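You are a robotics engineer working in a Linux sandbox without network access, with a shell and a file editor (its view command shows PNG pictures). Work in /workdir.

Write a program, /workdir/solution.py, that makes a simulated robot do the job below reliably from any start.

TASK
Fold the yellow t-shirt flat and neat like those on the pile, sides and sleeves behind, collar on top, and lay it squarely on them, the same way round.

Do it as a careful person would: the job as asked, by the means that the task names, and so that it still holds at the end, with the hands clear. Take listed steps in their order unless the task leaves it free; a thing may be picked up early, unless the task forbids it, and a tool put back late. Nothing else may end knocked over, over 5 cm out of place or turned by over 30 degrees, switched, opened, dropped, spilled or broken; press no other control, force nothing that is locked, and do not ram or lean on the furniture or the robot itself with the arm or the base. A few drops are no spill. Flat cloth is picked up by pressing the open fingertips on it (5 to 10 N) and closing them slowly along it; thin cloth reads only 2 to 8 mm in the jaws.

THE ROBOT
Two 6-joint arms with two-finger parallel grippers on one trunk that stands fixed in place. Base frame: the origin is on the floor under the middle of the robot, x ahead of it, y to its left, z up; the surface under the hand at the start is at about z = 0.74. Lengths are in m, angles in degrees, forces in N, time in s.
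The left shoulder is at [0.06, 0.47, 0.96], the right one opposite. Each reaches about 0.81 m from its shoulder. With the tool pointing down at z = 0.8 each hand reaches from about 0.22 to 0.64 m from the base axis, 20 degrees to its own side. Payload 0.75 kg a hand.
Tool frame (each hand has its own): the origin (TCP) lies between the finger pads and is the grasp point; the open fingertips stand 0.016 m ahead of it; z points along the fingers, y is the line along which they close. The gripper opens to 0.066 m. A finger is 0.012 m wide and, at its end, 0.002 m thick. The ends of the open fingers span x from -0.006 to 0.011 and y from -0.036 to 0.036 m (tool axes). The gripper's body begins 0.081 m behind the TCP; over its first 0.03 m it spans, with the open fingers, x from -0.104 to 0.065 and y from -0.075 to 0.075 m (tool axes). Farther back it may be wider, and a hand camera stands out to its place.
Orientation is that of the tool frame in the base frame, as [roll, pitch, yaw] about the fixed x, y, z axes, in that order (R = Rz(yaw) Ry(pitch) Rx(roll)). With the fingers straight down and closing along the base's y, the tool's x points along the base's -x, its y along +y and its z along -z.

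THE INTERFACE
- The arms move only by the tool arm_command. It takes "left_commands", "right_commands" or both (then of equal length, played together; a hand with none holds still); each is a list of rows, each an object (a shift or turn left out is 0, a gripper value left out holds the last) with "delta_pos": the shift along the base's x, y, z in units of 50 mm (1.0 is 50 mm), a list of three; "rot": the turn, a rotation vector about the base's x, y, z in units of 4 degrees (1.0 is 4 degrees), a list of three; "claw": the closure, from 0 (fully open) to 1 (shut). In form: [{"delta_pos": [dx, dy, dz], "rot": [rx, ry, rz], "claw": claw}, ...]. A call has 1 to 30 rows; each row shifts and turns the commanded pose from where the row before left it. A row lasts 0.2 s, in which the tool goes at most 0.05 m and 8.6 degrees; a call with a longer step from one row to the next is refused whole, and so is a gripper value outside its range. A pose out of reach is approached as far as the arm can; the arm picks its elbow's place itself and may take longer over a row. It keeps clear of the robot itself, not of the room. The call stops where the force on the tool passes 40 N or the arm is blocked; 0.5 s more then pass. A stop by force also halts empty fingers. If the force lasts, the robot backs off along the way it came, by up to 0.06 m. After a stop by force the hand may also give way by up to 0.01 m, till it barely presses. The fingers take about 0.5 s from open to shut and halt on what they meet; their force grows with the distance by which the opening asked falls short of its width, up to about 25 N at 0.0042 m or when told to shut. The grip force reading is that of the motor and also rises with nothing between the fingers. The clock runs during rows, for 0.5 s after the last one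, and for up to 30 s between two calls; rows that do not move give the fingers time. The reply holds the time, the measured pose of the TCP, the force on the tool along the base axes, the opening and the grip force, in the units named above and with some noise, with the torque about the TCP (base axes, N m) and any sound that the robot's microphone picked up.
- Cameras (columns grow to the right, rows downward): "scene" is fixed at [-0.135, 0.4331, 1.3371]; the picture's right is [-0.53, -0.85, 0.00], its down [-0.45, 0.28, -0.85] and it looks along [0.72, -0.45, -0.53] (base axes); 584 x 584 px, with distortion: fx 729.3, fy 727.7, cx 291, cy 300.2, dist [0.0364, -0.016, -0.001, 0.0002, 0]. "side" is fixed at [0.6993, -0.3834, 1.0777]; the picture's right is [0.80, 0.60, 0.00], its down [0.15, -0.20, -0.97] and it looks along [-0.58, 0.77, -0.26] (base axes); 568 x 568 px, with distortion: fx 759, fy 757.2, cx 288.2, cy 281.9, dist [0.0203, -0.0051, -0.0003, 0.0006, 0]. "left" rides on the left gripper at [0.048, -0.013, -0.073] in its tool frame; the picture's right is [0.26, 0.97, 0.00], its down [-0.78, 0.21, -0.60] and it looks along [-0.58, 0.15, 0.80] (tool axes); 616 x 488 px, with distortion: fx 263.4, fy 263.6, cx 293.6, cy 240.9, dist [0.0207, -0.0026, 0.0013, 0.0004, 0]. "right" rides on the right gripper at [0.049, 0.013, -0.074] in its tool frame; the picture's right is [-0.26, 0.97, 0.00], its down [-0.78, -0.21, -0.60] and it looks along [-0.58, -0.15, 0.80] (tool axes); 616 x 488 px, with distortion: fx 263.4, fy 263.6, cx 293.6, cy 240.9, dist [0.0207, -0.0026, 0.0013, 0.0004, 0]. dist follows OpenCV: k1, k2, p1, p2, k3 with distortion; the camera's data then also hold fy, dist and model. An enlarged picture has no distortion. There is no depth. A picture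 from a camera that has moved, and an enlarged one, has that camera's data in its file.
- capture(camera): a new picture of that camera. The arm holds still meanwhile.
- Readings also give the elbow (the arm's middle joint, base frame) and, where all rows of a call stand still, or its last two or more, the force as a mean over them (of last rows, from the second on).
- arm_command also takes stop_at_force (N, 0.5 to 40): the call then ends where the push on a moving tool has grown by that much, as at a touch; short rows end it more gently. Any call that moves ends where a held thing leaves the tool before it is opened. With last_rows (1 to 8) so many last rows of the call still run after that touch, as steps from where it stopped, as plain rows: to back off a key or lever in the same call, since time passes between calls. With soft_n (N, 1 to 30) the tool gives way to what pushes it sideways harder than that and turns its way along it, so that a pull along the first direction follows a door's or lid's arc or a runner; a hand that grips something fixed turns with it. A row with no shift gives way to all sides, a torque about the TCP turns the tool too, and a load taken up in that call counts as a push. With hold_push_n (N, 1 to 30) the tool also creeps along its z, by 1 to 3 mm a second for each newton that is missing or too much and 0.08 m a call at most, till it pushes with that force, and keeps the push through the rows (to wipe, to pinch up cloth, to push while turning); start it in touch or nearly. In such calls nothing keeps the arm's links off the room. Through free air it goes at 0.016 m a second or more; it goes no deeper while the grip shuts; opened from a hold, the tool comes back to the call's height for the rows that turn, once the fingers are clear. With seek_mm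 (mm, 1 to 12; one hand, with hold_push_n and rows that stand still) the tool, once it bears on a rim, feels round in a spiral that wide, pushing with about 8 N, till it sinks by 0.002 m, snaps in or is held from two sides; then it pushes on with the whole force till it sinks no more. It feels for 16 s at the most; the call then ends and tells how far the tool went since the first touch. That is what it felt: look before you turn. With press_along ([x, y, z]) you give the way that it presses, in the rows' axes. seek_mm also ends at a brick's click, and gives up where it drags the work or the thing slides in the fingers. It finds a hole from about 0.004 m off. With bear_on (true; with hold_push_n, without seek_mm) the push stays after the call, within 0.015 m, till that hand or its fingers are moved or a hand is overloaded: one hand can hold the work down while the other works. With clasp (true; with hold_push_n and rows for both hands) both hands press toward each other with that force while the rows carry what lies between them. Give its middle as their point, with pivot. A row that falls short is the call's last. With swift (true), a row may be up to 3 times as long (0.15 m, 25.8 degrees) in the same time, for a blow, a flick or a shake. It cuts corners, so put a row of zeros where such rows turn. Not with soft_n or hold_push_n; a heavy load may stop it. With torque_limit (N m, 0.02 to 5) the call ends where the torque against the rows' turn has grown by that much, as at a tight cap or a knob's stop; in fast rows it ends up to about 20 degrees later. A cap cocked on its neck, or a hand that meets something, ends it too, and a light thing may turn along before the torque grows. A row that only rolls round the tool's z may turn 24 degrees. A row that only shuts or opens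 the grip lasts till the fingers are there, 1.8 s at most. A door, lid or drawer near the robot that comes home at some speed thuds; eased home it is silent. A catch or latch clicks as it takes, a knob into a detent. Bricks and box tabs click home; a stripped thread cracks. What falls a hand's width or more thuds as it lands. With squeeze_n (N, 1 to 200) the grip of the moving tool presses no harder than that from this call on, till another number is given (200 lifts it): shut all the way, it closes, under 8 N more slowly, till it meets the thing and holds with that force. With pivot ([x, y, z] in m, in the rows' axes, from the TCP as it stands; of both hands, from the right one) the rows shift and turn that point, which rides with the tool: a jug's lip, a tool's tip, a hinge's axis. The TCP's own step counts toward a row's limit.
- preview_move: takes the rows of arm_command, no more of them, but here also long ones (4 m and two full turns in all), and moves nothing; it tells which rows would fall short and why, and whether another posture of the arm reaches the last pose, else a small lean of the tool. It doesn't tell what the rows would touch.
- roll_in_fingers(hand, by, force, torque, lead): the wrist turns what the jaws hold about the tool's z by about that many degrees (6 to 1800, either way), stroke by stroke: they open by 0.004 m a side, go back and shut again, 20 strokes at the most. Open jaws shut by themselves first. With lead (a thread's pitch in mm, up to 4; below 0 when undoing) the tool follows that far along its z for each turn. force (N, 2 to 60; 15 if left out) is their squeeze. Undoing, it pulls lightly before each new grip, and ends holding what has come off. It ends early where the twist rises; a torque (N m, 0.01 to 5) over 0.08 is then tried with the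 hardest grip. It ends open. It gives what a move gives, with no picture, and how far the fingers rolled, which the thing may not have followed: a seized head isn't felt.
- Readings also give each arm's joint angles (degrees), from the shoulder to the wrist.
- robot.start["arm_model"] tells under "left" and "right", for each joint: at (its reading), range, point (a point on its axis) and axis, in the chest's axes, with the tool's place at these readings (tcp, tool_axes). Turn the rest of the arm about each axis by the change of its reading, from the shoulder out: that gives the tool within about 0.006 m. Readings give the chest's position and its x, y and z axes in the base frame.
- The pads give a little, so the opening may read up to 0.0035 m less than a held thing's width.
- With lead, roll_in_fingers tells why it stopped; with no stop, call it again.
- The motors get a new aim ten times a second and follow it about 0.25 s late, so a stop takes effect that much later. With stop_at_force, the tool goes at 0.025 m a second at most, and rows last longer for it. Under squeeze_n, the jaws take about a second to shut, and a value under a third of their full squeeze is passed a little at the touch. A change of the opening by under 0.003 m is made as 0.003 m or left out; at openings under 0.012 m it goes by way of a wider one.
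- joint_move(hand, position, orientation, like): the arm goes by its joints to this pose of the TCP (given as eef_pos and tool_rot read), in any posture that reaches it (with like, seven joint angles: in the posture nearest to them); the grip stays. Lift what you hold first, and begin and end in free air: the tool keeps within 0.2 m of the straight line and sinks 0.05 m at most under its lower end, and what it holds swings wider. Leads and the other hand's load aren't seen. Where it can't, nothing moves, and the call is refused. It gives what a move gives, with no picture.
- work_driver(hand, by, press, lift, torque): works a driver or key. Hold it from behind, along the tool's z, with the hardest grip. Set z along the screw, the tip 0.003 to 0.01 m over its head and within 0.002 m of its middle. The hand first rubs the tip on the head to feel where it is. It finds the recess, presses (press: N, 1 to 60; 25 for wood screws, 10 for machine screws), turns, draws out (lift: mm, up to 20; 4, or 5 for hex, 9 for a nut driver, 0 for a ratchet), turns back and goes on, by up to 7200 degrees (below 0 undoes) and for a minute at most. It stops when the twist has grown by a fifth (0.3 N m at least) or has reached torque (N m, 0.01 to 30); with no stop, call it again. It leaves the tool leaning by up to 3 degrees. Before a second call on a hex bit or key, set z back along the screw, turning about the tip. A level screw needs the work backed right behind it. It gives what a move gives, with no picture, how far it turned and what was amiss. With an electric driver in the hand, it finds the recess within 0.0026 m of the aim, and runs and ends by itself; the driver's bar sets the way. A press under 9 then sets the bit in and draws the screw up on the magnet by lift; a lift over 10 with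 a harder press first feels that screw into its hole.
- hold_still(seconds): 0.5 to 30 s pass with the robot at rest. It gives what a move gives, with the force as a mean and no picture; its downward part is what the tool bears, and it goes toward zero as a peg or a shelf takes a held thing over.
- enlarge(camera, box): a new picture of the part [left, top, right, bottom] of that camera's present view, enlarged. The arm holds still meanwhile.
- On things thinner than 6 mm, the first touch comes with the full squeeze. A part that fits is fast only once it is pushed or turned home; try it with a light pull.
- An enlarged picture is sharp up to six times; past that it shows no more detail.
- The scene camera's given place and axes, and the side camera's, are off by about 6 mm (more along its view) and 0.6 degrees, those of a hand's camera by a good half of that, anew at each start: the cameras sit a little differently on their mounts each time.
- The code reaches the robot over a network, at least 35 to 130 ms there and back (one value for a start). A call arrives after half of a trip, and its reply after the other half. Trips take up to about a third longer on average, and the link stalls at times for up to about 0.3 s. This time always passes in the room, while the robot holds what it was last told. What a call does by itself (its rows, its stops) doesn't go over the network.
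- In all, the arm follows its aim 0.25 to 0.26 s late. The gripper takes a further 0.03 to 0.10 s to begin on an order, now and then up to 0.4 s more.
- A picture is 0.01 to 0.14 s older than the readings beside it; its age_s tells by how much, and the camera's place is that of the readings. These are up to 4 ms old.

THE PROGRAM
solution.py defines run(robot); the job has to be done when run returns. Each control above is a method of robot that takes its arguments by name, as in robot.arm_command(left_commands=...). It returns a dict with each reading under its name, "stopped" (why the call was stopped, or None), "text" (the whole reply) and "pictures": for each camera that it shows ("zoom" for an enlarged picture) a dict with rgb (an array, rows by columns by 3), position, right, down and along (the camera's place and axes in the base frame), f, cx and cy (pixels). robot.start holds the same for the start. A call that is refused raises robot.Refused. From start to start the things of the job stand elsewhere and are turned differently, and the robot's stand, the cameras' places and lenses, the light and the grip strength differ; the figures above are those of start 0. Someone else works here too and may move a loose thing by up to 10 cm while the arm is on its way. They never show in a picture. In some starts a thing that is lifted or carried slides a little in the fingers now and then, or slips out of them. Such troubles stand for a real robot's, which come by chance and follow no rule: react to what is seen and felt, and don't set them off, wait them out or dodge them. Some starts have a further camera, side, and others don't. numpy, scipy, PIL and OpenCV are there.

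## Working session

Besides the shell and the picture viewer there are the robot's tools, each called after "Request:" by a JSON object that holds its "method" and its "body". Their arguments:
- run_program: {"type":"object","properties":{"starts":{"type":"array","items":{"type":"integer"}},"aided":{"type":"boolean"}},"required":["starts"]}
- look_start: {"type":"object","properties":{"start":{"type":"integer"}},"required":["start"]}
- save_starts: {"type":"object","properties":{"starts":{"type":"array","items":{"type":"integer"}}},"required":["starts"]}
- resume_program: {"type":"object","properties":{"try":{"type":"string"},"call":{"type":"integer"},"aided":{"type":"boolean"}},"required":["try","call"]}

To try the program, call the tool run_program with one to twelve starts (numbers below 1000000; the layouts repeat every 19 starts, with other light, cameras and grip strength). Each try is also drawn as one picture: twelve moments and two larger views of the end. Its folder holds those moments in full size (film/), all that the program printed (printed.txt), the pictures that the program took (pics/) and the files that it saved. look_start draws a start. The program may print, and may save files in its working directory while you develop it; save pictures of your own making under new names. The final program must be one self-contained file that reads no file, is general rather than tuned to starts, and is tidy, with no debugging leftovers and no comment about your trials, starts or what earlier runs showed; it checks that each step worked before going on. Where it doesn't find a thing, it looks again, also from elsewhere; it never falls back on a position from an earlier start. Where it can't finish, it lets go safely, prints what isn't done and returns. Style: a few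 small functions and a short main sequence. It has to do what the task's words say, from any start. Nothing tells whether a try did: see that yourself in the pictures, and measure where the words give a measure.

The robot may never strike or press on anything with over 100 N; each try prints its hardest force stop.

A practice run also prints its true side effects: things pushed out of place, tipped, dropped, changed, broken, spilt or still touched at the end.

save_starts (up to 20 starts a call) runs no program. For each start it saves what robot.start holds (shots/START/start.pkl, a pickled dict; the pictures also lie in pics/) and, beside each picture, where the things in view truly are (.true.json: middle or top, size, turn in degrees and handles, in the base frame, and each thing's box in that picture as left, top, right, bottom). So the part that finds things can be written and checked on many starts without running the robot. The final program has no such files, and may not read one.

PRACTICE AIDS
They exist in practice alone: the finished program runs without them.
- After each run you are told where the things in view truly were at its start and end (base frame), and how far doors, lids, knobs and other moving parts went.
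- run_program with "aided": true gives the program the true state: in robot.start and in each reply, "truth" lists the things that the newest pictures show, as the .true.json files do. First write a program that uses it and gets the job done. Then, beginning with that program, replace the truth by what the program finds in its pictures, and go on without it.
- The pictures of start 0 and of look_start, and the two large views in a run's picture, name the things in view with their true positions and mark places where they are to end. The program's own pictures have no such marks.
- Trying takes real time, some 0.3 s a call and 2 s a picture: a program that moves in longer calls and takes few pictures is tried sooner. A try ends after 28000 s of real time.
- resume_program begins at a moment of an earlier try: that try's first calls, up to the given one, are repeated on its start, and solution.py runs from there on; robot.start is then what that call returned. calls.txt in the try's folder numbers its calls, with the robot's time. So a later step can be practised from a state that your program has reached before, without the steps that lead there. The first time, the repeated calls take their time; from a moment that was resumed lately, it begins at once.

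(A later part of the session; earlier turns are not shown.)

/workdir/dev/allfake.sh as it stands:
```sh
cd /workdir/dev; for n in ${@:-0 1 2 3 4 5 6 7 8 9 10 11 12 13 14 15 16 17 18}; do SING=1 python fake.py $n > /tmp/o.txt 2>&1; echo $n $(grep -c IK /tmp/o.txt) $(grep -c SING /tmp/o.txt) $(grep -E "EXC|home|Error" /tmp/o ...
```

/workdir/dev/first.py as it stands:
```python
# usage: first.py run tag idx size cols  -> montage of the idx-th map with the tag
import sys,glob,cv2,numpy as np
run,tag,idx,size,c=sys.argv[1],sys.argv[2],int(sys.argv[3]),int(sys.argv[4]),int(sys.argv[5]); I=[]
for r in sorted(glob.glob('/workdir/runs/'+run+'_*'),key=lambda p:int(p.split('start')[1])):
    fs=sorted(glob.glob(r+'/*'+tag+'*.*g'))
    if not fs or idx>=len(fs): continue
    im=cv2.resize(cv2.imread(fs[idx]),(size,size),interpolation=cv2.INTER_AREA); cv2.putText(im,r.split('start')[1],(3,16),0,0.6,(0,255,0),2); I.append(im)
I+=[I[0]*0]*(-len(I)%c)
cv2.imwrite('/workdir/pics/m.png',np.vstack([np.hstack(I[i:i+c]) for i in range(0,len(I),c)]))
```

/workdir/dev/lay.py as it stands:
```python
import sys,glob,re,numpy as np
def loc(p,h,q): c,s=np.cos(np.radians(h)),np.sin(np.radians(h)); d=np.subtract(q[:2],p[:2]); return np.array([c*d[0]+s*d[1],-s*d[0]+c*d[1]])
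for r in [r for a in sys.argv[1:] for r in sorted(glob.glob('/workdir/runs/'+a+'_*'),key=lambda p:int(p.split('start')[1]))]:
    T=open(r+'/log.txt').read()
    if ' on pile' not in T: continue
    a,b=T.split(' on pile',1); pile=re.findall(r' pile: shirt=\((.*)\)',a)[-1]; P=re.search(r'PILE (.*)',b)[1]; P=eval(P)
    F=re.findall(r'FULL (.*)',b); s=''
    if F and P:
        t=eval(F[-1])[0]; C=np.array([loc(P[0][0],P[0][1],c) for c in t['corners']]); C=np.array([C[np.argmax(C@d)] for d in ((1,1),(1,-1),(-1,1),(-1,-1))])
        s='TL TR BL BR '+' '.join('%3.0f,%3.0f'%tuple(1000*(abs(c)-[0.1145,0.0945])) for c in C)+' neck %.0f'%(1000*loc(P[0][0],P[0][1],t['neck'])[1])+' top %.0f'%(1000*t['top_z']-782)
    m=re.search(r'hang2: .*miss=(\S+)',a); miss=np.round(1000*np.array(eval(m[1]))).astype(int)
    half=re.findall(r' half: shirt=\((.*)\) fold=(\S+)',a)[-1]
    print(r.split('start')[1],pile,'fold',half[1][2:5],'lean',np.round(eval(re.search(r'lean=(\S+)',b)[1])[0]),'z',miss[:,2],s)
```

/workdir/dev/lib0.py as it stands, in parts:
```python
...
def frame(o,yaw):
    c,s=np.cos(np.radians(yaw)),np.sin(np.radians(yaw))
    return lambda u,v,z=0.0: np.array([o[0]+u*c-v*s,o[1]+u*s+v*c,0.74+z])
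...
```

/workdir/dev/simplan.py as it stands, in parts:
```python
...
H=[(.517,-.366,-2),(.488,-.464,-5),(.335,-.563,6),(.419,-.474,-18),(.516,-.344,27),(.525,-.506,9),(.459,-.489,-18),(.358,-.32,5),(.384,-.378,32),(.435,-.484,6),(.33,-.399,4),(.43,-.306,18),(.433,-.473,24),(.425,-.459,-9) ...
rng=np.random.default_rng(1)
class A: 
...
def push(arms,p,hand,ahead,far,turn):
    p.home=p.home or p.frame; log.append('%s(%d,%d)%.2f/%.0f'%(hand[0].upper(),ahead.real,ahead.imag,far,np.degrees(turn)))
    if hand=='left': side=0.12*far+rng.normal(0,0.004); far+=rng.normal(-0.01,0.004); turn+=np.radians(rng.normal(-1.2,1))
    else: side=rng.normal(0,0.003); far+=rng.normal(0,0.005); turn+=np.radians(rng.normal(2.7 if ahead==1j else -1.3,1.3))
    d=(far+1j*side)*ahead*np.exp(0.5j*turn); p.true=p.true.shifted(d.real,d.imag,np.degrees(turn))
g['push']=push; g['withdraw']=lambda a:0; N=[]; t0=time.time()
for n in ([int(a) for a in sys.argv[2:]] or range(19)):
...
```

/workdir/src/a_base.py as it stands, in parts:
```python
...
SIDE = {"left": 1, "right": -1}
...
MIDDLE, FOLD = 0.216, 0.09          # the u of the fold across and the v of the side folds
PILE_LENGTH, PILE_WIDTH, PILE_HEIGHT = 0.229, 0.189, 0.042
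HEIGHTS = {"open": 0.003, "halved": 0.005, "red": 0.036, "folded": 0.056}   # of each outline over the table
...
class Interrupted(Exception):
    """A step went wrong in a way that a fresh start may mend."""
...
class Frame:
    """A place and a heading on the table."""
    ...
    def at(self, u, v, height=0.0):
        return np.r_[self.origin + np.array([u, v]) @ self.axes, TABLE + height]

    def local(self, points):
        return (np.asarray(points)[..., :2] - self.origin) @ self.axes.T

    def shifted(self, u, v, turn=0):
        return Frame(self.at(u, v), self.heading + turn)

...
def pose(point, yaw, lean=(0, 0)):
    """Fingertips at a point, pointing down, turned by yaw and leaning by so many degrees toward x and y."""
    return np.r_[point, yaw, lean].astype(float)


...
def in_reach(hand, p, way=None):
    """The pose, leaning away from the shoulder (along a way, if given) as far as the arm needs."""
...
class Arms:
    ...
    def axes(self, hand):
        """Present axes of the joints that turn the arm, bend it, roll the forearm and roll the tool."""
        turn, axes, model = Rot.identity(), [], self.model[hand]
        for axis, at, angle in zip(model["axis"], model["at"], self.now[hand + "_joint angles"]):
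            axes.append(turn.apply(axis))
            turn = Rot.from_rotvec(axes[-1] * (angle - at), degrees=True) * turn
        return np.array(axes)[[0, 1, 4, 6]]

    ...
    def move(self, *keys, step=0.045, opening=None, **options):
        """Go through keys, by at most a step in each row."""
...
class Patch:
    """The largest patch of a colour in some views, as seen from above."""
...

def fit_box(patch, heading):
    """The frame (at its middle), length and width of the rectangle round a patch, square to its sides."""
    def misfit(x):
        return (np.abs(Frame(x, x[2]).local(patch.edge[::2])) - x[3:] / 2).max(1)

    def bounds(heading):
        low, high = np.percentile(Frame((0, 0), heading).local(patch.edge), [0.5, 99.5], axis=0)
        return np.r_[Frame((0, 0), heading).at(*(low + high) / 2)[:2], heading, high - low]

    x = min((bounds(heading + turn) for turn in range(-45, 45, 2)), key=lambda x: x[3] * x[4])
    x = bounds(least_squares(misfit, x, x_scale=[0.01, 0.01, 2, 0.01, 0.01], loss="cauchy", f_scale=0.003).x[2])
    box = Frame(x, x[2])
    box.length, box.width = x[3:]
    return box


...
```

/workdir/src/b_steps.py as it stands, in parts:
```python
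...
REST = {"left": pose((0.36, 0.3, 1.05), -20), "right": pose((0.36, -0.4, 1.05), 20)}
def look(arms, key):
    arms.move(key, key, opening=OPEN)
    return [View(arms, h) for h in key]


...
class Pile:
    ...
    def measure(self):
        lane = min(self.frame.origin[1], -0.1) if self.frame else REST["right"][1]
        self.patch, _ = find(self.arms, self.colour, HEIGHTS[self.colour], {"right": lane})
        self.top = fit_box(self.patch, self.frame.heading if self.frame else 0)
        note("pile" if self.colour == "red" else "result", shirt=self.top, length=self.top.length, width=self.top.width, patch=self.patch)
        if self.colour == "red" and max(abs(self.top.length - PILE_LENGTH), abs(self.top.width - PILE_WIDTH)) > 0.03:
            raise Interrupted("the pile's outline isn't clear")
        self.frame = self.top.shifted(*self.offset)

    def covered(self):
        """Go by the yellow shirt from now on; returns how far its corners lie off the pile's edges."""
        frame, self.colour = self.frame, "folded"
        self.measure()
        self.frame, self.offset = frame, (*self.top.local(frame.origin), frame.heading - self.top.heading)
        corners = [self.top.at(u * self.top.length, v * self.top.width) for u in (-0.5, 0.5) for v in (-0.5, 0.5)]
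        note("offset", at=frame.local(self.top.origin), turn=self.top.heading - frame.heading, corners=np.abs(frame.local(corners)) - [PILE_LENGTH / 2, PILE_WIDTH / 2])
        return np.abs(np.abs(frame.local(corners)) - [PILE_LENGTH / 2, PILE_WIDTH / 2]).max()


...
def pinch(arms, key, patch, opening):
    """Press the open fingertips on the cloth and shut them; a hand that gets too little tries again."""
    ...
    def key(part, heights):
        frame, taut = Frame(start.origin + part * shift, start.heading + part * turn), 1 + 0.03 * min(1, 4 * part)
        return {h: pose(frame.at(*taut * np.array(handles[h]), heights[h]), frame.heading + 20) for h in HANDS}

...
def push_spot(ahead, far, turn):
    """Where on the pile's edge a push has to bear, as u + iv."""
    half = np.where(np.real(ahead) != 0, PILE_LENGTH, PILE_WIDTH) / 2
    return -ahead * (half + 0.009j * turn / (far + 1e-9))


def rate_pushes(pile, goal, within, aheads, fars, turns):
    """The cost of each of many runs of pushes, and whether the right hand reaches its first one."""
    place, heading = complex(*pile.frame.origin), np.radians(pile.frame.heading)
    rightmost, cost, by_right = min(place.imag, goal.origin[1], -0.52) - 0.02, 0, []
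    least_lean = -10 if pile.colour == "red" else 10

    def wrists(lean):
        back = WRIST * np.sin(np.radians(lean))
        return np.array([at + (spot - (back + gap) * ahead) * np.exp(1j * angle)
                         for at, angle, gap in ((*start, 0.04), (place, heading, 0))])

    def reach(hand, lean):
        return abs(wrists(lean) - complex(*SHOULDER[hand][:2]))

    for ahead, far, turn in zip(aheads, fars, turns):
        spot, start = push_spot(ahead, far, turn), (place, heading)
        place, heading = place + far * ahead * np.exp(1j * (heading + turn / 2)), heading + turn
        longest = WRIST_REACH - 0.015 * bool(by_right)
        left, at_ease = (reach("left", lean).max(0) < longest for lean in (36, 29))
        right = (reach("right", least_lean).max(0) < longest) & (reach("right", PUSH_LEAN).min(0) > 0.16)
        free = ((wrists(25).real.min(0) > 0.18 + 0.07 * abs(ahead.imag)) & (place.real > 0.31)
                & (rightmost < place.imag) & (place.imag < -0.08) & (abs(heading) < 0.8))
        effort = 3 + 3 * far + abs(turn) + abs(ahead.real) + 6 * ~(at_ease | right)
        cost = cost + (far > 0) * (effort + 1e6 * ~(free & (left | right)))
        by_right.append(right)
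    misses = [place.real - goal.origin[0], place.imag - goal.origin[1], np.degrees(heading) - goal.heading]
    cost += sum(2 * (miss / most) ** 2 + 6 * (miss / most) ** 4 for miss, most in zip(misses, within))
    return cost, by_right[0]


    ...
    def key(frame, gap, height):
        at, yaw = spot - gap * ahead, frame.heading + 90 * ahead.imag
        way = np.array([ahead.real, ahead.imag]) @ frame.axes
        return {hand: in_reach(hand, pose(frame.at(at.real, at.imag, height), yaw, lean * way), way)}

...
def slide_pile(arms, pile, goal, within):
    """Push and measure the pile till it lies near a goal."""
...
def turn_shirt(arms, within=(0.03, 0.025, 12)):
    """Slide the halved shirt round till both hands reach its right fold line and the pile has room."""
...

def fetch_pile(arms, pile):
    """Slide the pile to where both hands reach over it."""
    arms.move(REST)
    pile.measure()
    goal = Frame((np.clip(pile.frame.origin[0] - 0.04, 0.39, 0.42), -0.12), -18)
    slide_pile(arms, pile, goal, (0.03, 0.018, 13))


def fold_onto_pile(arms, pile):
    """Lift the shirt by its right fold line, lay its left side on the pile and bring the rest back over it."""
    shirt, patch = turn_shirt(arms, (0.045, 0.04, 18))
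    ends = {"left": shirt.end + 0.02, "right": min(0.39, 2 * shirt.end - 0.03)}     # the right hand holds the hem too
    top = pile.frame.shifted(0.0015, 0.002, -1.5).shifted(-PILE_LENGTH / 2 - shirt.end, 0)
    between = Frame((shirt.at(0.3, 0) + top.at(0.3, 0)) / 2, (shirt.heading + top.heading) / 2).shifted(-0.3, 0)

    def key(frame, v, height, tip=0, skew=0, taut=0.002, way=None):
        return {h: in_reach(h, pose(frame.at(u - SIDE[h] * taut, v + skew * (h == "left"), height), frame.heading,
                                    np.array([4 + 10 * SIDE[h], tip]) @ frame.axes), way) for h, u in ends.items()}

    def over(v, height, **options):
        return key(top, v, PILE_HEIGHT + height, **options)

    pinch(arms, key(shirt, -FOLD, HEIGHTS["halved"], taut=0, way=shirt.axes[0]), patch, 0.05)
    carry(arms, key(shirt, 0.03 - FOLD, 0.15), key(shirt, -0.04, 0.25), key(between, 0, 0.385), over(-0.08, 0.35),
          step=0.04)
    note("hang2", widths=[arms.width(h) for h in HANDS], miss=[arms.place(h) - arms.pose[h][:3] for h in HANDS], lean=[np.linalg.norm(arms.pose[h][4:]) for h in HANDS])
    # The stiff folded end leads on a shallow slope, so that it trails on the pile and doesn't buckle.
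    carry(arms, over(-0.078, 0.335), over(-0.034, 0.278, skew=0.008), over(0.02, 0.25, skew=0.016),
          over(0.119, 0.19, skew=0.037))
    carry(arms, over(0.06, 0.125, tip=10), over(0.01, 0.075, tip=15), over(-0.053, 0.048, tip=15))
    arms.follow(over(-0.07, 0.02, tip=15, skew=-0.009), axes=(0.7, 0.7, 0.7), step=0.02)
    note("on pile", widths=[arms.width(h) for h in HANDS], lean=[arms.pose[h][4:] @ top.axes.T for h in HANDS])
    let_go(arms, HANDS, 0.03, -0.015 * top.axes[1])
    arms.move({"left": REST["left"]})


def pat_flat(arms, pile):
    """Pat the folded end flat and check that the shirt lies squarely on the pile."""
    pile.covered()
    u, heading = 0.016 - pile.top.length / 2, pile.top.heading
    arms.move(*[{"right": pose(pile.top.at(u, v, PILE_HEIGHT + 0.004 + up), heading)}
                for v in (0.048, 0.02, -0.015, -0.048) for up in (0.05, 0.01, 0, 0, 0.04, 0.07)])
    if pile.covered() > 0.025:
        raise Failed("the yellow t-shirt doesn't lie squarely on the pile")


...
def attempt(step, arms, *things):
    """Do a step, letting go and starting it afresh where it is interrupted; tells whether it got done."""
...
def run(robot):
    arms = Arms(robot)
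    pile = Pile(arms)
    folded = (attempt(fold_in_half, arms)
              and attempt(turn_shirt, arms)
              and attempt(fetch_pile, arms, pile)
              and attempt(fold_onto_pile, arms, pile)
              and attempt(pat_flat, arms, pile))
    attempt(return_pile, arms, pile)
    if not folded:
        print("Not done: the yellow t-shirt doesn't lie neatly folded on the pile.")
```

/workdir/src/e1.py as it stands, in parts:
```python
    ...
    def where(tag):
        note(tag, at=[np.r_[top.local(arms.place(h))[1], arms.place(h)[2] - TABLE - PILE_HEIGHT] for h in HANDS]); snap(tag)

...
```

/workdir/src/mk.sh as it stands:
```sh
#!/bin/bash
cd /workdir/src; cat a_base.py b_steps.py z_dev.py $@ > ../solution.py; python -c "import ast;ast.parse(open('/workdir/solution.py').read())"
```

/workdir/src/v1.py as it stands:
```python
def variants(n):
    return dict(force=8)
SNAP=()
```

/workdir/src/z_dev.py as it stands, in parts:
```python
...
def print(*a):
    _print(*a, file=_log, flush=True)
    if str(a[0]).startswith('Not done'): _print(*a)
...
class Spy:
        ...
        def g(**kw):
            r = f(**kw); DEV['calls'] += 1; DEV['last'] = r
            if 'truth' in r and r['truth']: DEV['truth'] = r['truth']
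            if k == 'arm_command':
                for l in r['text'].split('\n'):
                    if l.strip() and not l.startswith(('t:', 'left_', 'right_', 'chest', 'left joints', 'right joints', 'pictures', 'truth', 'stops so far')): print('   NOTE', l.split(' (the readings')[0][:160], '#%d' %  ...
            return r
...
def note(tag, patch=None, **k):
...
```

```bash
cd /workdir/src; cp a_base.py a_o6.py; cp b_steps.py b_o6.py; python - <<'E'
a=open('a_base.py').read(); b=open('b_steps.py').read()
def rep(s,o,n):
    assert s.count(o)==1,(s.count(o),o); return s.replace(o,n)
a=rep(a,'''def fit_box(patch, heading):
    """The frame (at its middle), length and width of the rectangle round a patch, square to its sides."""
    def misfit(x):
        return (np.abs(Frame(x, x[2]).local(patch.edge[::2])) - x[3:] / 2).max(1)

''','''def outside_box(middle, size, points):
    """How far each point lies outside a rectangle."""
    return (np.abs(middle.local(points)) - size / 2).max(1)


def fit_box(patch, heading):
    """The frame (at its middle) and size of the rectangle round a patch, square to its sides."""
    def misfit(x):
        return outside_box(Frame(x, x[2]), x[3:], patch.edge[::2])

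''')
a=rep(a,"    box.length, box.width = x[3:]\n","    box.size = x[3:]\n")
a=rep(a,"PILE_LENGTH, PILE_WIDTH, PILE_HEIGHT = 0.229, 0.189, 0.042","PILE_SIZE, PILE_HEIGHT = np.array([0.229, 0.189]), 0.042")
b=rep(b,"length=self.top.length, width=self.top.width,","length=self.top.size[0], width=self.top.size[1],")
b=rep(b,'max(abs(self.top.length - PILE_LENGTH), abs(self.top.width - PILE_WIDTH)) > 0.03','np.abs(self.top.size - PILE_SIZE).max() > 0.03')
b=rep(b,"corners = [self.top.at(u * self.top.length, v * self.top.width) for u in (-0.5, 0.5) for v in (-0.5, 0.5)]","corners = [self.top.at(*self.top.size * (u, v)) for u in (-0.5, 0.5) for v in (-0.5, 0.5)]")
b=b.replace("[PILE_LENGTH / 2, PILE_WIDTH / 2]","PILE_SIZE / 2")
b=rep(b,"np.where(np.real(ahead) != 0, PILE_LENGTH, PILE_WIDTH) / 2","np.where(np.real(ahead) != 0, *PILE_SIZE) / 2")
b=rep(b,"shifted(-PILE_LENGTH / 2 - shirt.end, 0)","shifted(-PILE_SIZE[0] / 2 - shirt.end, 0)")
b=rep(b,"0.016 - pile.top.length / 2","0.016 - pile.top.size[0] / 2")
b=rep(b,'''        left, at_ease = (reach("left", lean).max(0) < longest for lean in (36, 29))
''','''        left, strain = reach("left", 36).max(0) < longest, np.maximum(reach("left", 21).max(0) - longest, 0)
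''')
b=rep(b,"6 * ~(at_ease | right)","300 * strain * ~right")
b=rep(b,'''    goal = Frame((np.clip(pile.frame.origin[0] - 0.04, 0.39, 0.42), -0.12), -18)
    slide_pile(arms, pile, goal, (0.03, 0.018, 13))
''','''    goal = Frame((np.clip((pile.home or pile.frame).origin[0] - 0.04, 0.39, 0.42), -0.12), -18)
    slide_pile(arms, pile, goal, (0.03, 0.018, 13))


def left_hand_offset(arms, pile):
    """How far (u, v) the left hand, at the end of its reach, sees the pile off the right hand's measure."""
    top = pile.top
    low = in_reach("left", pose(top.at(-0.094, -0.01, PILE_HEIGHT + 0.03), top.heading, np.array([14, 15]) @ top.axes))
    arms.move({"right": REST["right"]})
    views = look(arms, {"left": low + np.r_[-0.04 * top.axes[0], 0.09, 0, 0, 0]})
    arms.move({"left": REST["left"]})
    edge = Patch(arms, views, "red", HEIGHTS["red"]).edge
    if len(edge) < 60:
        raise Interrupted("the left hand doesn't see the pile")
    found = least_squares(lambda x: outside_box(top.shifted(*x), top.size, edge), np.zeros(3),
                          x_scale=[0.01, 0.01, 2], loss="cauchy", f_scale=0.003)
    note("leftsees", fit=found.x, n=len(edge))
    if np.abs(found.x[:2]).max() > 0.045:
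        raise Interrupted("the pile has been moved")
    return np.clip((found.x[:2] + [0.0035, 0]) * [0.7, 1], [-0.006, -0.025], [0.006, 0.025])
''')
b=rep(b,'''    shirt, patch = turn_shirt(arms, (0.045, 0.04, 18))
''','''    fetch_pile(arms, pile)
    offset = left_hand_offset(arms, pile)
    shirt, patch = turn_shirt(arms, (0.045, 0.04, 18))
''')
b=rep(b,'''    def key(frame, v, height, tip=0, skew=0, taut=0.002, way=None):
        return {h: in_reach(h, pose(frame.at(u - SIDE[h] * taut, v + skew * (h == "left"), height), frame.heading,
                                    np.array([4 + 10 * SIDE[h], tip]) @ frame.axes), way) for h, u in ends.items()}

    def over(v, height, **options):
        return key(top, v, PILE_HEIGHT + height, **options)

    pinch(arms, key(shirt, -FOLD, HEIGHTS["halved"], taut=0, way=shirt.axes[0]), patch, 0.05)
''','''    def key(frame, v, height, tip=0, left=(0, 0), taut=0.002, way=None):
        frames = {"left": frame.shifted(*left), "right": frame}
        return {h: in_reach(h, pose(frames[h].at(u - SIDE[h] * taut, v, height), frame.heading,
                                    np.array([4 + 10 * SIDE[h], tip]) @ frame.axes), way) for h, u in ends.items()}

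    def over(v, height, tip=0, skew=0):
        return key(top, v, PILE_HEIGHT + height, tip, offset + [0, skew])

    pinch(arms, key(shirt, -FOLD - 0.004, HEIGHTS["halved"], left=(0, 0.004), taut=0, way=shirt.axes[0]), patch, 0.05)
''')
b=rep(b,'''              and attempt(fetch_pile, arms, pile)
''','')
open('a_base.py','w').write(a); open('b_steps.py','w').write(b)
E
grep -n "PILE_LENGTH\|PILE_WIDTH\|\.length\|\.width\b" a_base.py b_steps.py ../dev/fake.py z_dev.py | grep -v "arms.width"; bash mk.sh v1.py; cd ../dev; timeout 500 python simplan.py 2
```

```text
0 R(0,-1)0.09/-13 R(-1,0)0.17/0 R(0,1)0.30/-0 [0.414 -0.118 -14] L(0,-1)0.07/21 R(0,-1)0.19/-0 R(1,0)0.08/-7 miss 0.014 -2
1 R(0,1)0.15/37 R(0,1)0.21/-48 [0.416 -0.122 -12] L(0,-1)0.07/19 R(0,-1)0.18/18 R(0,-1)0.10/-24 miss 0.002 2
2 R(0,1)0.10/-7 R(0,1)0.34/-23 [0.379 -0.109 -19] L(0,-1)0.10/13 R(0,-1)0.28/1 R(0,-1)0.09/13 miss 0.017 -5
3 R(0,1)0.15/42 R(0,1)0.21/-38 [0.388 -0.125 -13] L(0,-1)0.09/26 R(0,-1)0.15/-1 R(0,-1)0.12/-26 miss 0.007 -0
4 R(0,1)0.05/13 R(0,1)0.19/-53 [0.428 -0.122 -6] L(0,-1)0.06/18 R(0,-1)0.18/24 miss 0.019 5
5 R(0,1)0.20/25 R(0,1)0.19/-51 [0.414 -0.121 -13] L(0,-1)0.08/22 R(0,-1)0.06/18 R(0,-1)0.27/-10 miss 0.004 3
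6 R(-1,0)0.15/1 R(0,1)0.34/-1 [0.396 -0.111 -11] L(0,-1)0.08/23 R(0,-1)0.18/6 R(0,-1)0.12/-30 miss 0.011 2
7 R(0,1)0.20/-25 [0.382 -0.116 -17] L(0,-1)0.07/7 R(0,-1)0.15/17 miss 0.010 -1
8 R(0,1)0.17/-49 R(0,1)0.09/-2 [0.380 -0.124 -19] L(0,-1)0.06/5 R(0,-1)0.20/43 miss 0.006 -10
9 R(0,1)0.24/10 R(0,1)0.13/-36 [0.386 -0.117 -16] L(0,-1)0.10/28 R(0,-1)0.27/-4 miss 0.014 -2
10 R(0,1)0.28/-29 [0.369 -0.121 -21] L(0,-1)0.06/6 R(0,-1)0.02/5 R(0,-1)0.22/20 miss 0.020 -2
11 R(0,1)0.03/7 R(0,1)0.17/-44 [0.402 -0.123 -14] L(0,-1)0.08/24 R(0,-1)0.11/8 miss 0.011 -3
12 R(0,1)0.35/-38 [0.390 -0.123 -9] L(0,-1)0.06/6 R(0,-1)0.30/27 miss 0.004 -2
13 R(0,1)0.16/34 R(0,1)0.18/-51 [0.377 -0.121 -18] L(0,-1)0.10/27 R(0,-1)0.16/10 R(0,-1)0.10/-25 miss 0.007 -1
14 R(-1,0)0.11/9 R(0,1)0.02/3 R(0,1)0.27/-3 [0.387 -0.124 -17] L(0,-1)0.07/19 R(0,-1)0.35/-0 R(0,1)0.10/-26 miss 0.021 -1
15 R(0,1)0.18/45 R(0,1)0.21/-58 [0.413 -0.130 -18] L(0,-1)0.09/26 R(0,-1)0.17/21 R(0,-1)0.14/-34 miss 0.006 -1
16 R(0,1)0.26/-0 R(0,1)0.11/-33 [0.394 -0.109 -17] L(0,-1)0.10/29 R(0,-1)0.29/2 miss 0.006 -2
17 R(0,1)0.08/22 R(0,1)0.22/-55 [0.421 -0.116 -13] L(0,-1)0.08/23 R(0,-1)0.06/17 R(0,-1)0.17/-10 miss 0.007 0
18 R(0,-1)0.15/28 R(0,1)0.15/41 R(0,1)0.24/-70 [0.398 -0.120 -17] L(0,-1)0.12/34 R(0,-1)0.09/-25 R(1,0)0.15/-19 miss 0.006 -4
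[ 0  0  0  5 10 16  7] 4.657894736842105 0.3099979492230604
```

```bash
cd /workdir; time bash dev/allfake.sh 0 4 16 18; tail -30 /tmp/fk/log.txt | cut -c1-150 | head -5; grep leftsees /tmp/fk/log.txt
```

```text
0 0 13 home miss [-0. 0.005] 6 R(-1,0)0.14/-3 R(0,1)0.23/-11 | L(0,-1)0.08/17 R(0,-1)0.17/10 R(1,0)0.09/-7
4 0 0 home miss [-0.013 -0.007] 7 R(0,1)0.04/12 R(0,1)0.19/-50 | L(0,-1)0.07/20 R(0,-1)0.17/24
16 0 0 home miss [-0.002 0.001] 1 R(0,1)0.26/-0 R(0,1)0.11/-27 | L(0,-1)0.08/25 R(0,-1)0.28/3
18 0 0 home miss [-0.003 -0.002] 2 R(0,-1)0.15/2 R(-1,0)0.18/3 R(0,1)0.32/0 | L(0,-1)0.12/35 R(0,-1)0.07/-21 R(1,0)0.13/-17
#155 t170 plan: cost=79.0391 arcs=[[-0.0,-1.0,0.1281,35.5463],[-0.0,-1.0,0.2662,-41.1779],[0.0,1.0,0.2255,-18.3215]]
#156 t172 push: hand=1.0 ahead=[-0.0,-1.0] far=0.1281 aside=0.0 turn=35.5463 goal=(0.419 -0.248 17.5)
#160 t178 z0: z=0.014
#162 t180 z: z=0.02 lag=-0.0 f=[0.0,0.0,9.0]
#163 t181 z: z=0.0205 lag=-0.0 f=[0.0,0.0,9.0]
#114 t121 leftsees: fit=[0.0003,-0.0018,-0.507] n=296.0
real	0m44.364s
user	0m42.584s
sys	0m3.013s
```

```bash
cd /workdir/dev; python - <<'E'
s=open('simplan.py').read()
s=s.replace("    if hand=='left': side","""    if hand=='left':
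        f=g['arc'](p.frame,ahead,far,turn)[-1]; at=g['push_spot'](ahead,far,turn); way=np.array([ahead.real,ahead.imag])@f.axes
        le=np.linalg.norm(g['in_reach'](hand,g['pose'](f.at(at.real,at.imag,0),f.heading+90*ahead.imag,14*way),way)[4:]); log[-1]+='<%.0f>'%le; LE.append(le)
    if hand=='left': side""").replace("rng=np.random.default_rng(1)","rng=np.random.default_rng(1); LE=[]")
s+="print(np.sort(np.round(LE)))\n"
open('simplan.py','w').write(s)
E
timeout 550 python simplan.py 3
```

```text
0 R(0,-1)0.09/-13 R(-1,0)0.17/0 R(0,1)0.30/-0 [0.414 -0.118 -14] L(0,-1)0.07/21<18> R(0,-1)0.19/-0 R(1,0)0.08/-7 miss 0.014 -2
1 R(-1,0)0.13/0 R(0,1)0.34/-7 L(0,-1)0.02/-2<22> [0.406 -0.109 -13] L(0,-1)0.09/27<21> R(0,-1)0.19/9 R(0,-1)0.10/-19 miss 0.008 1
2 R(0,1)0.11/-10 R(0,1)0.34/-11 [0.379 -0.123 -13] L(0,-1)0.07/6<21> R(0,-1)0.33/4 R(0,-1)0.06/11 miss 0.004 -3
3 R(-1,0)0.11/5 R(0,1)0.32/3 [0.368 -0.125 -8] L(0,-1)0.09/24<20> R(0,-1)0.15/0 R(0,-1)0.13/-31 miss 0.007 1
4 R(0,1)0.05/13 R(0,1)0.19/-55 R(0,-1)0.05/2 R(0,1)0.04/-12 [0.419 -0.116 -14] R(0,1)0.04/7 L(0,-1)0.09/27<18> R(0,-1)0.20/-1 miss 0.010 -5
5 R(0,1)0.20/24 R(0,1)0.22/-55 [0.409 -0.113 -16] L(0,-1)0.09/26<21> R(0,-1)0.07/20 R(0,-1)0.25/-15 miss 0.007 3
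6 R(-1,0)0.15/2 R(0,1)0.02/2 R(0,1)0.32/-4 [0.403 -0.128 -16] L(0,-1)0.07/21<20> R(0,-1)0.11/25 R(0,-1)0.18/-35 miss 0.012 7
7 R(0,1)0.21/-24 [0.390 -0.117 -19] L(0,-1)0.07/9<22> R(0,-1)0.15/12 miss 0.010 -3
8 R(0,1)0.26/-57 [0.367 -0.122 -21] L(0,-1)0.05/8<14> R(0,-1)0.22/37 miss 0.011 -8
9 R(0,1)0.24/7 R(0,1)0.13/-31 [0.401 -0.118 -15] L(0,-1)0.07/20<16> R(0,-1)0.31/6 miss 0.005 1
10 R(0,1)0.28/-26 [0.367 -0.120 -20] L(0,-1)0.06/10<17> R(0,-1)0.23/11 miss 0.012 -6
11 R(0,1)0.18/-30 R(-1,0)0.04/-5 [0.379 -0.122 -17] R(0,1)0.04/11 L(0,-1)0.09/19<14> R(0,-1)0.15/-2 miss 0.006 -7
12 R(0,1)0.35/-37 [0.388 -0.127 -10] L(0,-1)0.06/7<19> R(0,-1)0.30/24 miss 0.003 -4
13 R(0,1)0.17/34 R(0,1)0.16/-47 [0.378 -0.123 -16] L(0,-1)0.09/26<19> R(0,-1)0.18/1 R(0,-1)0.10/-18 miss 0.005 4
14 R(-1,0)0.12/10 R(0,1)0.29/-0 [0.395 -0.121 -14] L(0,-1)0.09/24<20> R(0,-1)0.31/-16 R(0,1)0.07/-10 miss 0.005 5
14 R(-1,0)0.12/8 R(0,1)0.06/12 R(0,1)0.18/-23 R(0,1)0.04/6 [0.373 -0.118 -19] L(0,-1)0.10/30<22> R(0,-1)0.32/-3 R(0,1)0.09/-26 miss 0.006 5
15 R(0,1)0.19/42 R(0,1)0.21/-54 [0.413 -0.121 -14] L(0,-1)0.08/23<22> R(0,-1)0.22/12 R(0,-1)0.11/-25 miss 0.015 1
16 R(0,1)0.26/-1 R(0,1)0.12/-34 [0.394 -0.129 -18] L(0,-1)0.09/24<22> R(0,-1)0.30/13 miss 0.012 6
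17 R(0,1)0.08/22 R(0,1)0.21/-53 [0.434 -0.127 -14] L(0,-1)0.06/17<21> R(0,-1)0.05/13 R(0,-1)0.18/6 miss 0.013 5
18 R(0,-1)0.17/30 R(0,1)0.20/33 R(0,1)0.23/-55 [0.409 -0.124 -12] L(0,-1)0.09/25<25> R(0,-1)0.12/-20 R(0,1)0.02/-6 R(0,1)0.02/-6 R(1,0)0.16/-15 miss 0.012 -7
[ 0  0  0 10 14 23  7  2  1] 4.649122807017544 0.29464086496605063
[14. 14. 14. 15. 16. 17. 17. 17. 18. 18. 18. 19. 19. 19. 19. 20. 20. 20. 20. 20. 21. 21. 21. 21. 21. 21. 21. 21. 21. 21. 21. 21. 22. 22. 22. 22. 22. 22. 22. 22. 22. 22. 22. 22. 22. 22. 22. 22. 22.
 22. 22. 22. 22. 22. 22. 23. 25. 31. 35.]
```

Request:
{"method": "run_program", "body": {"starts": [135,136,137,139,141,143,147,148,149,150,151,152], "aided": true}}

```text
start 135: the program ran to its end; ended at 242 s after 201 calls; force stops 0; side effects: none; picture: runs/050_start135/film.png
truly, at the start (base frame, m): yellow t-shirt middle [0.457, -0.081, 0.742], its own corners (two of the hem, then the upper outer ends) [[0.254, 0.119, 0.742], [0.203, -0.21, 0.742], [0.532, -0.348, 0.743], [0.609, 0.151, 0.743]], the middle of its top edge [0.657, -0.112, 0.742], 100% lying open; folded red t-shirt middle [0.334, -0.563, 0.771], turned -84.0 degrees; folded teal t-shirt middle [0.335, -0.556, 0.75], turned -86.0 degrees
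truly, at the end (base frame, m): yellow t-shirt middle [0.338, -0.546, 0.793], its own corners (two of the hem, then the upper outer ends) [[0.428, -0.536, 0.791], [0.429, -0.586, 0.783], [0.361, -0.519, 0.792], [0.388, -0.587, 0.782]], the middle of its top edge [0.453, -0.545, 0.783], 29% lying open; folded red t-shirt middle [0.351, -0.544, 0.771], turned -93.0 degrees; folded teal t-shirt middle [0.351, -0.546, 0.75], turned -93.0 degrees

start 136: the program ran to its end; ended at 252 s after 212 calls; force stops 0; side effects: none; picture: runs/050_start136/film.png
truly, at the start (base frame, m): yellow t-shirt middle [0.473, 0.047, 0.742], its own corners (two of the hem, then the upper outer ends) [[0.234, 0.202, 0.742], [0.25, -0.13, 0.742], [0.6, -0.199, 0.743], [0.575, 0.305, 0.743]], the middle of its top edge [0.676, 0.057, 0.742], 100% lying open; folded red t-shirt middle [0.419, -0.474, 0.771], turned -108.0 degrees; folded teal t-shirt middle [0.417, -0.47, 0.75], turned -110.0 degrees
truly, at the end (base frame, m): yellow t-shirt middle [0.396, -0.477, 0.792], its own corners (two of the hem, then the upper outer ends) [[0.502, -0.481, 0.783], [0.476, -0.526, 0.783], [0.415, -0.439, 0.791], [0.438, -0.528, 0.782]], the middle of its top edge [0.505, -0.512, 0.789], 29% lying open; folded red t-shirt middle [0.406, -0.48, 0.771], turned -106.0 degrees; folded teal t-shirt middle [0.407, -0.481, 0.75], turned -106.0 degrees

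start 137: the program ran to its end; ended at 242 s after 209 calls; force stops 0; side effects: none; picture: runs/050_start137/film.png
truly, at the start (base frame, m): yellow t-shirt middle [0.452, 0.076, 0.742], its own corners (two of the hem, then the upper outer ends) [[0.234, 0.26, 0.742], [0.209, -0.072, 0.742], [0.547, -0.184, 0.743], [0.586, 0.319, 0.743]], the middle of its top edge [0.654, 0.061, 0.742], 100% lying open; folded red t-shirt middle [0.516, -0.344, 0.771], turned -63.0 degrees; folded teal t-shirt middle [0.512, -0.345, 0.75], turned -66.0 degrees
truly, at the end (base frame, m): yellow t-shirt middle [0.494, -0.359, 0.792], its own corners (two of the hem, then the upper outer ends) [[0.562, -0.294, 0.783], [0.588, -0.351, 0.783], [0.5, -0.314, 0.791], [0.558, -0.368, 0.787]], the middle of its top edge [0.604, -0.32, 0.785], 30% lying open; folded red t-shirt middle [0.509, -0.345, 0.771], turned -68.0 degrees; folded teal t-shirt middle [0.507, -0.346, 0.75], turned -67.0 degrees

start 139: the program ran to its end; ended at 274 s after 241 calls; force stops 0; side effects: none; picture: runs/050_start139/film.png
truly, at the start (base frame, m): yellow t-shirt middle [0.447, -0.054, 0.742], its own corners (two of the hem, then the upper outer ends) [[0.211, 0.105, 0.742], [0.221, -0.228, 0.742], [0.57, -0.303, 0.743], [0.554, 0.202, 0.743]], the middle of its top edge [0.65, -0.048, 0.742], 100% lying open
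truly, at the end (base frame, m): yellow t-shirt middle [0.43, -0.486, 0.793], its own corners (two of the hem, then the upper outer ends) [[0.534, -0.483, 0.783], [0.506, -0.513, 0.783], [0.474, -0.453, 0.798], [0.453, -0.541, 0.782]], the middle of its top edge [0.54, -0.521, 0.783], 28% lying open; folded red t-shirt middle [0.445, -0.487, 0.771], turned -107.0 degrees; folded teal t-shirt middle [0.452, -0.49, 0.75], turned -107.0 degrees

start 141: the program ran to its end; ended at 260 s after 209 calls; force stops 0; side effects: none; picture: runs/050_start141/film.png
truly, at the start (base frame, m): yellow t-shirt middle [0.465, 0.096, 0.742], its own corners (two of the hem, then the upper outer ends) [[0.242, 0.273, 0.742], [0.226, -0.059, 0.742], [0.567, -0.162, 0.743], [0.592, 0.342, 0.743]], the middle of its top edge [0.668, 0.086, 0.742], 100% lying open; folded red t-shirt middle [0.384, -0.378, 0.771], turned -58.0 degrees; folded teal t-shirt middle [0.379, -0.379, 0.75], turned -61.0 degrees
truly, at the end (base frame, m): yellow t-shirt middle [0.377, -0.378, 0.793], its own corners (two of the hem, then the upper outer ends) [[0.436, -0.288, 0.784], [0.462, -0.333, 0.783], [0.385, -0.324, 0.792], [0.431, -0.393, 0.788]], the middle of its top edge [0.468, -0.312, 0.783], 29% lying open; folded red t-shirt middle [0.388, -0.373, 0.771], turned -56.0 degrees; folded teal t-shirt middle [0.387, -0.38, 0.75], turned -57.0 degrees

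start 143: the program ran to its end; ended at 228 s after 177 calls; force stops 0; side effects: none; picture: runs/050_start143/film.png
truly, at the start (base frame, m): yellow t-shirt middle [0.424, 0.115, 0.742], its own corners (two of the hem, then the upper outer ends) [[0.181, 0.265, 0.742], [0.205, -0.067, 0.742], [0.557, -0.128, 0.743], [0.521, 0.375, 0.743]], the middle of its top edge [0.627, 0.13, 0.742], 100% lying open; folded red t-shirt middle [0.33, -0.399, 0.771], turned -86.0 degrees; folded teal t-shirt middle [0.331, -0.394, 0.75], turned -89.0 degrees
truly, at the end (base frame, m): yellow t-shirt middle [0.321, -0.406, 0.792], its own corners (two of the hem, then the upper outer ends) [[0.425, -0.376, 0.783], [0.398, -0.428, 0.783], [0.325, -0.364, 0.791], [0.374, -0.436, 0.782]], the middle of its top edge [0.436, -0.409, 0.783], 29% lying open; folded red t-shirt middle [0.331, -0.41, 0.771], turned -91.0 degrees; folded teal t-shirt middle [0.33, -0.409, 0.75], turned -91.0 degrees

start 147: the program ran to its end; ended at 272 s after 231 calls; force stops 0; side effects: none; picture: runs/050_start147/film.png
truly, at the start (base frame, m): yellow t-shirt middle [0.443, 0.045, 0.742], its own corners (two of the hem, then the upper outer ends) [[0.223, 0.226, 0.742], [0.202, -0.106, 0.742], [0.542, -0.214, 0.743], [0.574, 0.29, 0.743]], the middle of its top edge [0.646, 0.033, 0.742], 100% lying open; folded red t-shirt middle [0.423, -0.443, 0.771], turned -114.0 degrees; folded teal t-shirt middle [0.421, -0.434, 0.75], turned -117.0 degrees
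truly, at the end (base frame, m): yellow t-shirt middle [0.413, -0.433, 0.793], its own corners (two of the hem, then the upper outer ends) [[0.495, -0.45, 0.783], [0.493, -0.483, 0.783], [0.46, -0.403, 0.791], [0.425, -0.478, 0.782]], the middle of its top edge [0.528, -0.466, 0.783], 30% lying open; folded red t-shirt middle [0.425, -0.441, 0.771], turned -110.0 degrees; folded teal t-shirt middle [0.429, -0.447, 0.75], turned -110.0 degrees

start 148: the program ran to its end; ended at 258 s after 219 calls; force stops 0; side effects: none; picture: runs/050_start148/film.png
truly, at the start (base frame, m): yellow t-shirt middle [0.47, -0.056, 0.742], its own corners (two of the hem, then the upper outer ends) [[0.194, 0.017, 0.742], [0.313, -0.294, 0.742], [0.667, -0.251, 0.743], [0.486, 0.221, 0.743]], the middle of its top edge [0.659, 0.017, 0.742], 100% lying open; folded red t-shirt middle [0.5, -0.512, 0.771], turned -97.0 degrees; folded teal t-shirt middle [0.498, -0.514, 0.75], turned -99.0 degrees
truly, at the end (base frame, m): yellow t-shirt middle [0.483, -0.518, 0.793], its own corners (two of the hem, then the upper outer ends) [[0.583, -0.517, 0.783], [0.562, -0.537, 0.786], [0.494, -0.472, 0.791], [0.537, -0.556, 0.782]], the middle of its top edge [0.598, -0.528, 0.791], 27% lying open; folded red t-shirt middle [0.486, -0.52, 0.771], turned -94.0 degrees; folded teal t-shirt middle [0.487, -0.522, 0.75], turned -94.0 degrees

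start 149: the program ran to its end; ended at 253 s after 198 calls; force stops 0; side effects: none; picture: runs/050_start149/film.png
truly, at the start (base frame, m): yellow t-shirt middle [0.464, -0.076, 0.742], its own corners (two of the hem, then the upper outer ends) [[0.248, 0.11, 0.742], [0.219, -0.222, 0.742], [0.557, -0.337, 0.743], [0.6, 0.166, 0.743]], the middle of its top edge [0.666, -0.093, 0.742], 100% lying open; folded red t-shirt middle [0.445, -0.492, 0.771], turned -79.0 degrees; folded teal t-shirt middle [0.445, -0.482, 0.75], turned -81.0 degrees
truly, at the end (base frame, m): yellow t-shirt middle [0.446, -0.499, 0.792], its own corners (two of the hem, then the upper outer ends) [[0.547, -0.446, 0.783], [0.53, -0.5, 0.783], [0.459, -0.447, 0.791], [0.509, -0.532, 0.783]], the middle of its top edge [0.56, -0.497, 0.783], 28% lying open; folded red t-shirt middle [0.449, -0.499, 0.771], turned -84.0 degrees; folded teal t-shirt middle [0.453, -0.492, 0.75], turned -84.0 degrees

start 150: the program ran to its end; ended at 238 s after 203 calls; force stops 0; side effects: none; picture: runs/050_start150/film.png
truly, at the start (base frame, m): yellow t-shirt middle [0.469, 0.026, 0.742], its own corners (two of the hem, then the upper outer ends) [[0.316, 0.268, 0.742], [0.192, -0.041, 0.742], [0.48, -0.25, 0.743], [0.67, 0.217, 0.743]], the middle of its top edge [0.657, -0.05, 0.742], 100% lying open; folded red t-shirt middle [0.502, -0.394, 0.771], turned -76.0 degrees; folded teal t-shirt middle [0.501, -0.385, 0.75], turned -79.0 degrees
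truly, at the end (base frame, m): yellow t-shirt middle [0.483, -0.39, 0.793], its own corners (two of the hem, then the upper outer ends) [[0.568, -0.348, 0.783], [0.576, -0.397, 0.783], [0.508, -0.347, 0.797], [0.523, -0.416, 0.782]], the middle of its top edge [0.595, -0.357, 0.783], 29% lying open; folded red t-shirt middle [0.495, -0.386, 0.771], turned -76.0 degrees; folded teal t-shirt middle [0.494, -0.381, 0.75], turned -76.0 degrees

start 151: the program ran to its end; ended at 290 s after 252 calls; force stops 0; side effects: none; picture: runs/050_start151/film.png
truly, at the start (base frame, m): yellow t-shirt middle [0.468, 0.099, 0.742], its own corners (two of the hem, then the upper outer ends) [[0.227, 0.251, 0.742], [0.247, -0.081, 0.742], [0.598, -0.145, 0.743], [0.566, 0.358, 0.743]], the middle of its top edge [0.671, 0.112, 0.742], 100% lying open; folded red t-shirt middle [0.563, -0.354, 0.771], turned -114.0 degrees; folded teal t-shirt middle [0.561, -0.345, 0.75], turned -117.0 degrees
truly, at the end (base frame, m): yellow t-shirt middle [0.549, -0.337, 0.792], its own corners (two of the hem, then the upper outer ends) [[0.654, -0.335, 0.783], [0.619, -0.39, 0.783], [0.587, -0.311, 0.789], [0.581, -0.388, 0.783]], the middle of its top edge [0.653, -0.385, 0.784], 30% lying open; folded red t-shirt middle [0.559, -0.342, 0.771], turned -112.0 degrees; folded teal t-shirt middle [0.553, -0.344, 0.75], turned -111.0 degrees

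start 152: the program ran to its end; ended at 248 s after 212 calls; force stops 0; side effects: none; picture: runs/050_start152/film.png
truly, at the start (base frame, m): yellow t-shirt middle [0.449, 0.121, 0.742], its own corners (two of the hem, then the upper outer ends) [[0.229, 0.302, 0.742], [0.207, -0.03, 0.742], [0.547, -0.139, 0.743], [0.58, 0.365, 0.743]], the middle of its top edge [0.652, 0.107, 0.742], 100% lying open; folded red t-shirt middle [0.517, -0.366, 0.771], turned -92.0 degrees; folded teal t-shirt middle [0.515, -0.365, 0.75], turned -95.0 degrees
truly, at the end (base frame, m): yellow t-shirt middle [0.5, -0.367, 0.793], its own corners (two of the hem, then the upper outer ends) [[0.59, -0.357, 0.783], [0.595, -0.397, 0.783], [0.525, -0.311, 0.791], [0.542, -0.412, 0.783]], the middle of its top edge [0.614, -0.373, 0.786], 28% lying open; folded red t-shirt middle [0.515, -0.368, 0.771], turned -90.0 degrees; folded teal t-shirt middle [0.517, -0.365, 0.75], turned -90.0 degrees
```

```bash
cd /workdir; python dev/lay.py 050; python dev/stick.py 050; python dev/shear.py 050; grep -h "leftsees\|again\|Not done" runs/050_*/log.txt | cut -c1-150; python dev/first.py 050 result -1 330 4
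```

```text
135 0.381 -0.121 -18.0 fold 208 lean [32. -8.] z [-15 -16] TL TR BL BR -18,  7 -31, -3   5,-15  -6,  3 neck 4 top 32
136 0.385 -0.119 -16.5 fold 211 lean [ 33. -11.] z [-17 -19] TL TR BL BR -21,  8 -24, -7  -2,-13  -5,  1 neck -2 top 30
137 0.420 -0.132 -23.1 fold 208 lean [36. -7.] z [-15 -19] TL TR BL BR -36, 12 -30,  1  13,-11   8,  3 neck -9 top 29
139 0.407 -0.121 -20.8 fold 212 lean [35. -8.] z [-16 -21] TL TR BL BR -23,  1 -25, -8  -6,-16   0, -2 neck -3 top 31
141 0.389 -0.118 -14.1 fold 215 lean [ 34. -15.] z [-16 -17] TL TR BL BR -26,  7 -21, -6   4, -8  -1,-13 neck 6 top 28
143 0.374 -0.115 -21.2 fold 212 lean [30. -4.] z [-12 -16] TL TR BL BR -18, 13 -20,-11  -2, -5   1, -9 neck 2 top 27
147 0.380 -0.120 -22.1 fold 21 lean [32. -5.] z [-16 -18] TL TR BL BR -17,  4 -15, -6   4, -9  -4,-10 neck 10 top 29
148 0.411 -0.117 -20.1 fold 212 lean [35. -8.] z [-14 -16] TL TR BL BR  -8,  4 -16,-13  -7,-16  -8, -1 neck 2 top 32
149 0.394 -0.118 -16.1 fold 211 lean [ 36. -15.] z [-16 -20] TL TR BL BR -11,  6 -16,  2  -7,-13 -14, -2 neck -7 top 29
150 0.423 -0.126 -17.0 fold 205 lean [ 36. -12.] z [-18 -18] TL TR BL BR -20, -3 -22, -1   3, -9   4, -1 neck 3 top 31
151 0.421 -0.123 -19.4 fold 210 lean [ 36. -10.] z [-15 -21] TL TR BL BR -19,  5 -16, -6   1, -3   2, -2 neck -4 top 31
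152 0.407 -0.116 -18.2 fold 214 lean [ 34. -10.] z [-17 -22] TL TR BL BR -33,  8 -23, -7   3,-13  -0,-12 neck -3 top 34
135 body 225 x 184  full 242 x 194  out: collar 15 fold  2 left  5 right  5 fill 0.89
136 body 218 x 186  full 239 x 191  out: collar 14 fold  6 left  2 right  2 fill 0.90
137 body 215 x 189  full 228 x 203  out: collar 10 fold  3 left 10 right  4 fill 0.89
139 body 223 x 180  full 236 x 186  out: collar 11 fold  2 left  3 right  3 fill 0.91
141 body 220 x 187  full 233 x 201  out: collar 10 fold  3 left  6 right  8 fill 0.89
143 body 222 x 185  full 243 x 191  out: collar 14 fold  8 left  4 right  2 fill 0.89
147 body 227 x 184  full 244 x 191  out: collar 12 fold  6 left  4 right  3 fill 0.91
148 body 222 x 175  full 241 x 182  out: collar 14 fold  5 left  1 right  6 fill 0.89
149 body 216 x 183  full 229 x 194  out: collar  9 fold  4 left  6 right  5 fill 0.90
150 body 223 x 186  full 239 x 192  out: collar 14 fold  2 left  3 right  3 fill 0.92
151 body 218 x 190  full 228 x 200  out: collar  7 fold  3 left  7 right  3 fill 0.91
152 body 210 x 175  full 226 x 184  out: collar 11 fold  4 left  4 right  5 fill 0.89
lay start run shear rot true_shear neck wL wR hL hR mLu mLv mRu mRv hd fold
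[[  0.  152.   50.   -6.4   7.8   0.5 -10.5   6.9   6.2   6.2   5.    2.4   3.8  -6.8   1.5 -84.9 214.1]
 [  2.  135.   50.    0.7  14.   13.1  -0.8   6.7   4.3   6.2   3.8   0.7   1.5  -5.1   1.7 -85.4 208.5]
 [  3.  136.   50.   -0.1  14.5  12.7  -9.3   4.7   6.7   4.4   6.1   0.2   1.1  -5.8   4.1 -83.4 211.2]
 [  4.  137.   50.   -5.3  12.2   5.5 -14.3   7.5   6.5   6.5   5.8   1.1   0.9  -5.5   0.5 -83.6 208.5]
 [  6.  139.   50.    4.6  11.1  14.4  -7.3   6.2   6.9   4.8   6.4  -0.    0.9  -4.9   0.4 -83.7 212.6]
 [  8.  141.   50.   -4.5   3.7  -1.2   0.    6.8   6.8   6.2   6.    3.5   4.4  -6.2   2.1 -82.5 215.9]
 [ 10.  143.   50.    2.7   9.7  11.3  -9.3   6.5   7.8   4.4   6.8   2.4   1.3  -8.4   3.4 -83.6 212. ]
 [ 14.  147.   50.   -5.2   5.1  -0.7   5.1   6.6   4.7   4.7   4.3   0.8   2.1  -7.    4.1 -83.9 210. ]
 [ 15.  148.   50.    3.5  15.7  17.4  -6.6   6.4   7.8   4.5   5.3   3.7   3.3  -4.6   3.5 -83.4 212.2]
 [ 16.  149.   50.   -1.1   7.3   5.3  -9.1   7.    6.2   6.2   5.5  -1.    2.5  -6.2   4.3 -81.5 211.8]
 [ 17.  150.   50.    1.4   2.8   3.9   3.4   6.1   6.1   4.    5.    1.4   1.8  -5.2   2.3 -85.6 205.4]
 [ 18.  151.   50.   -0.7   6.1   4.8  -9.3   7.1   6.2   6.9   6.    2.6   3.6  -7.5   2.7 -83.8 210.5]]
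[-0.12 -0.42   nan  0.83  0.84  1.   -0.3  -0.43  0.36 -0.38  0.19 -0.11 -0.48  0.43 -0.   -0.04 -0.09]
[ 0.31  0.1    nan -0.01 -0.49 -0.3   1.   -0.15 -0.51 -0.35 -0.57  0.05  0.13  0.13  0.2  -0.32 -0.26]
[  9.42 144.    50.    -0.87   9.18   7.24  -5.66   6.54   6.35   5.42   5.5    1.49   2.27  -6.1    2.55 -83.77 211.06]
[6.16 5.97 0.   3.56 4.18 6.05 5.82 0.67 1.   0.98 0.83 1.39 1.18 1.1  1.28 1.1  2.65]
#107 t123 leftsees: fit=[-0.0042,0.0021,1.6627] n=235.0
#105 t118 leftsees: fit=[-0.0065,-0.0064,1.9947] n=265.0
#103 t113 leftsees: fit=[-0.0074,-0.0029,0.9886] n=266.0
#132 t143 leftsees: fit=[-0.0019,-0.0066,1.5375] n=268.0
#103 t121 leftsees: fit=[-0.0108,-0.0134,0.2597] n=279.0
#88 t107 leftsees: fit=[-0.005,-0.0008,2.2752] n=262.0
#122 t137 leftsees: fit=[-0.0017,-0.0052,0.1179] n=256.0
#113 t127 leftsees: fit=[-0.0056,-0.0092,1.8816] n=272.0
#107 t131 leftsees: fit=[-0.0078,-0.0189,-0.7072] n=284.0
#101 t113 leftsees: fit=[-0.002,0.0002,1.9437] n=231.0
#130 t145 leftsees: fit=[-0.004,-0.0015,2.4009] n=265.0
#104 t116 leftsees: fit=[0.001,-0.0066,2.6231] n=272.0
numpy/lib/_function_base_impl.py:3065: RuntimeWarning: invalid value encountered in divide
  c /= stddev[:, None]
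numpy/lib/_function_base_impl.py:3066: RuntimeWarning: invalid value encountered in divide
  c /= stddev[None, :]
```

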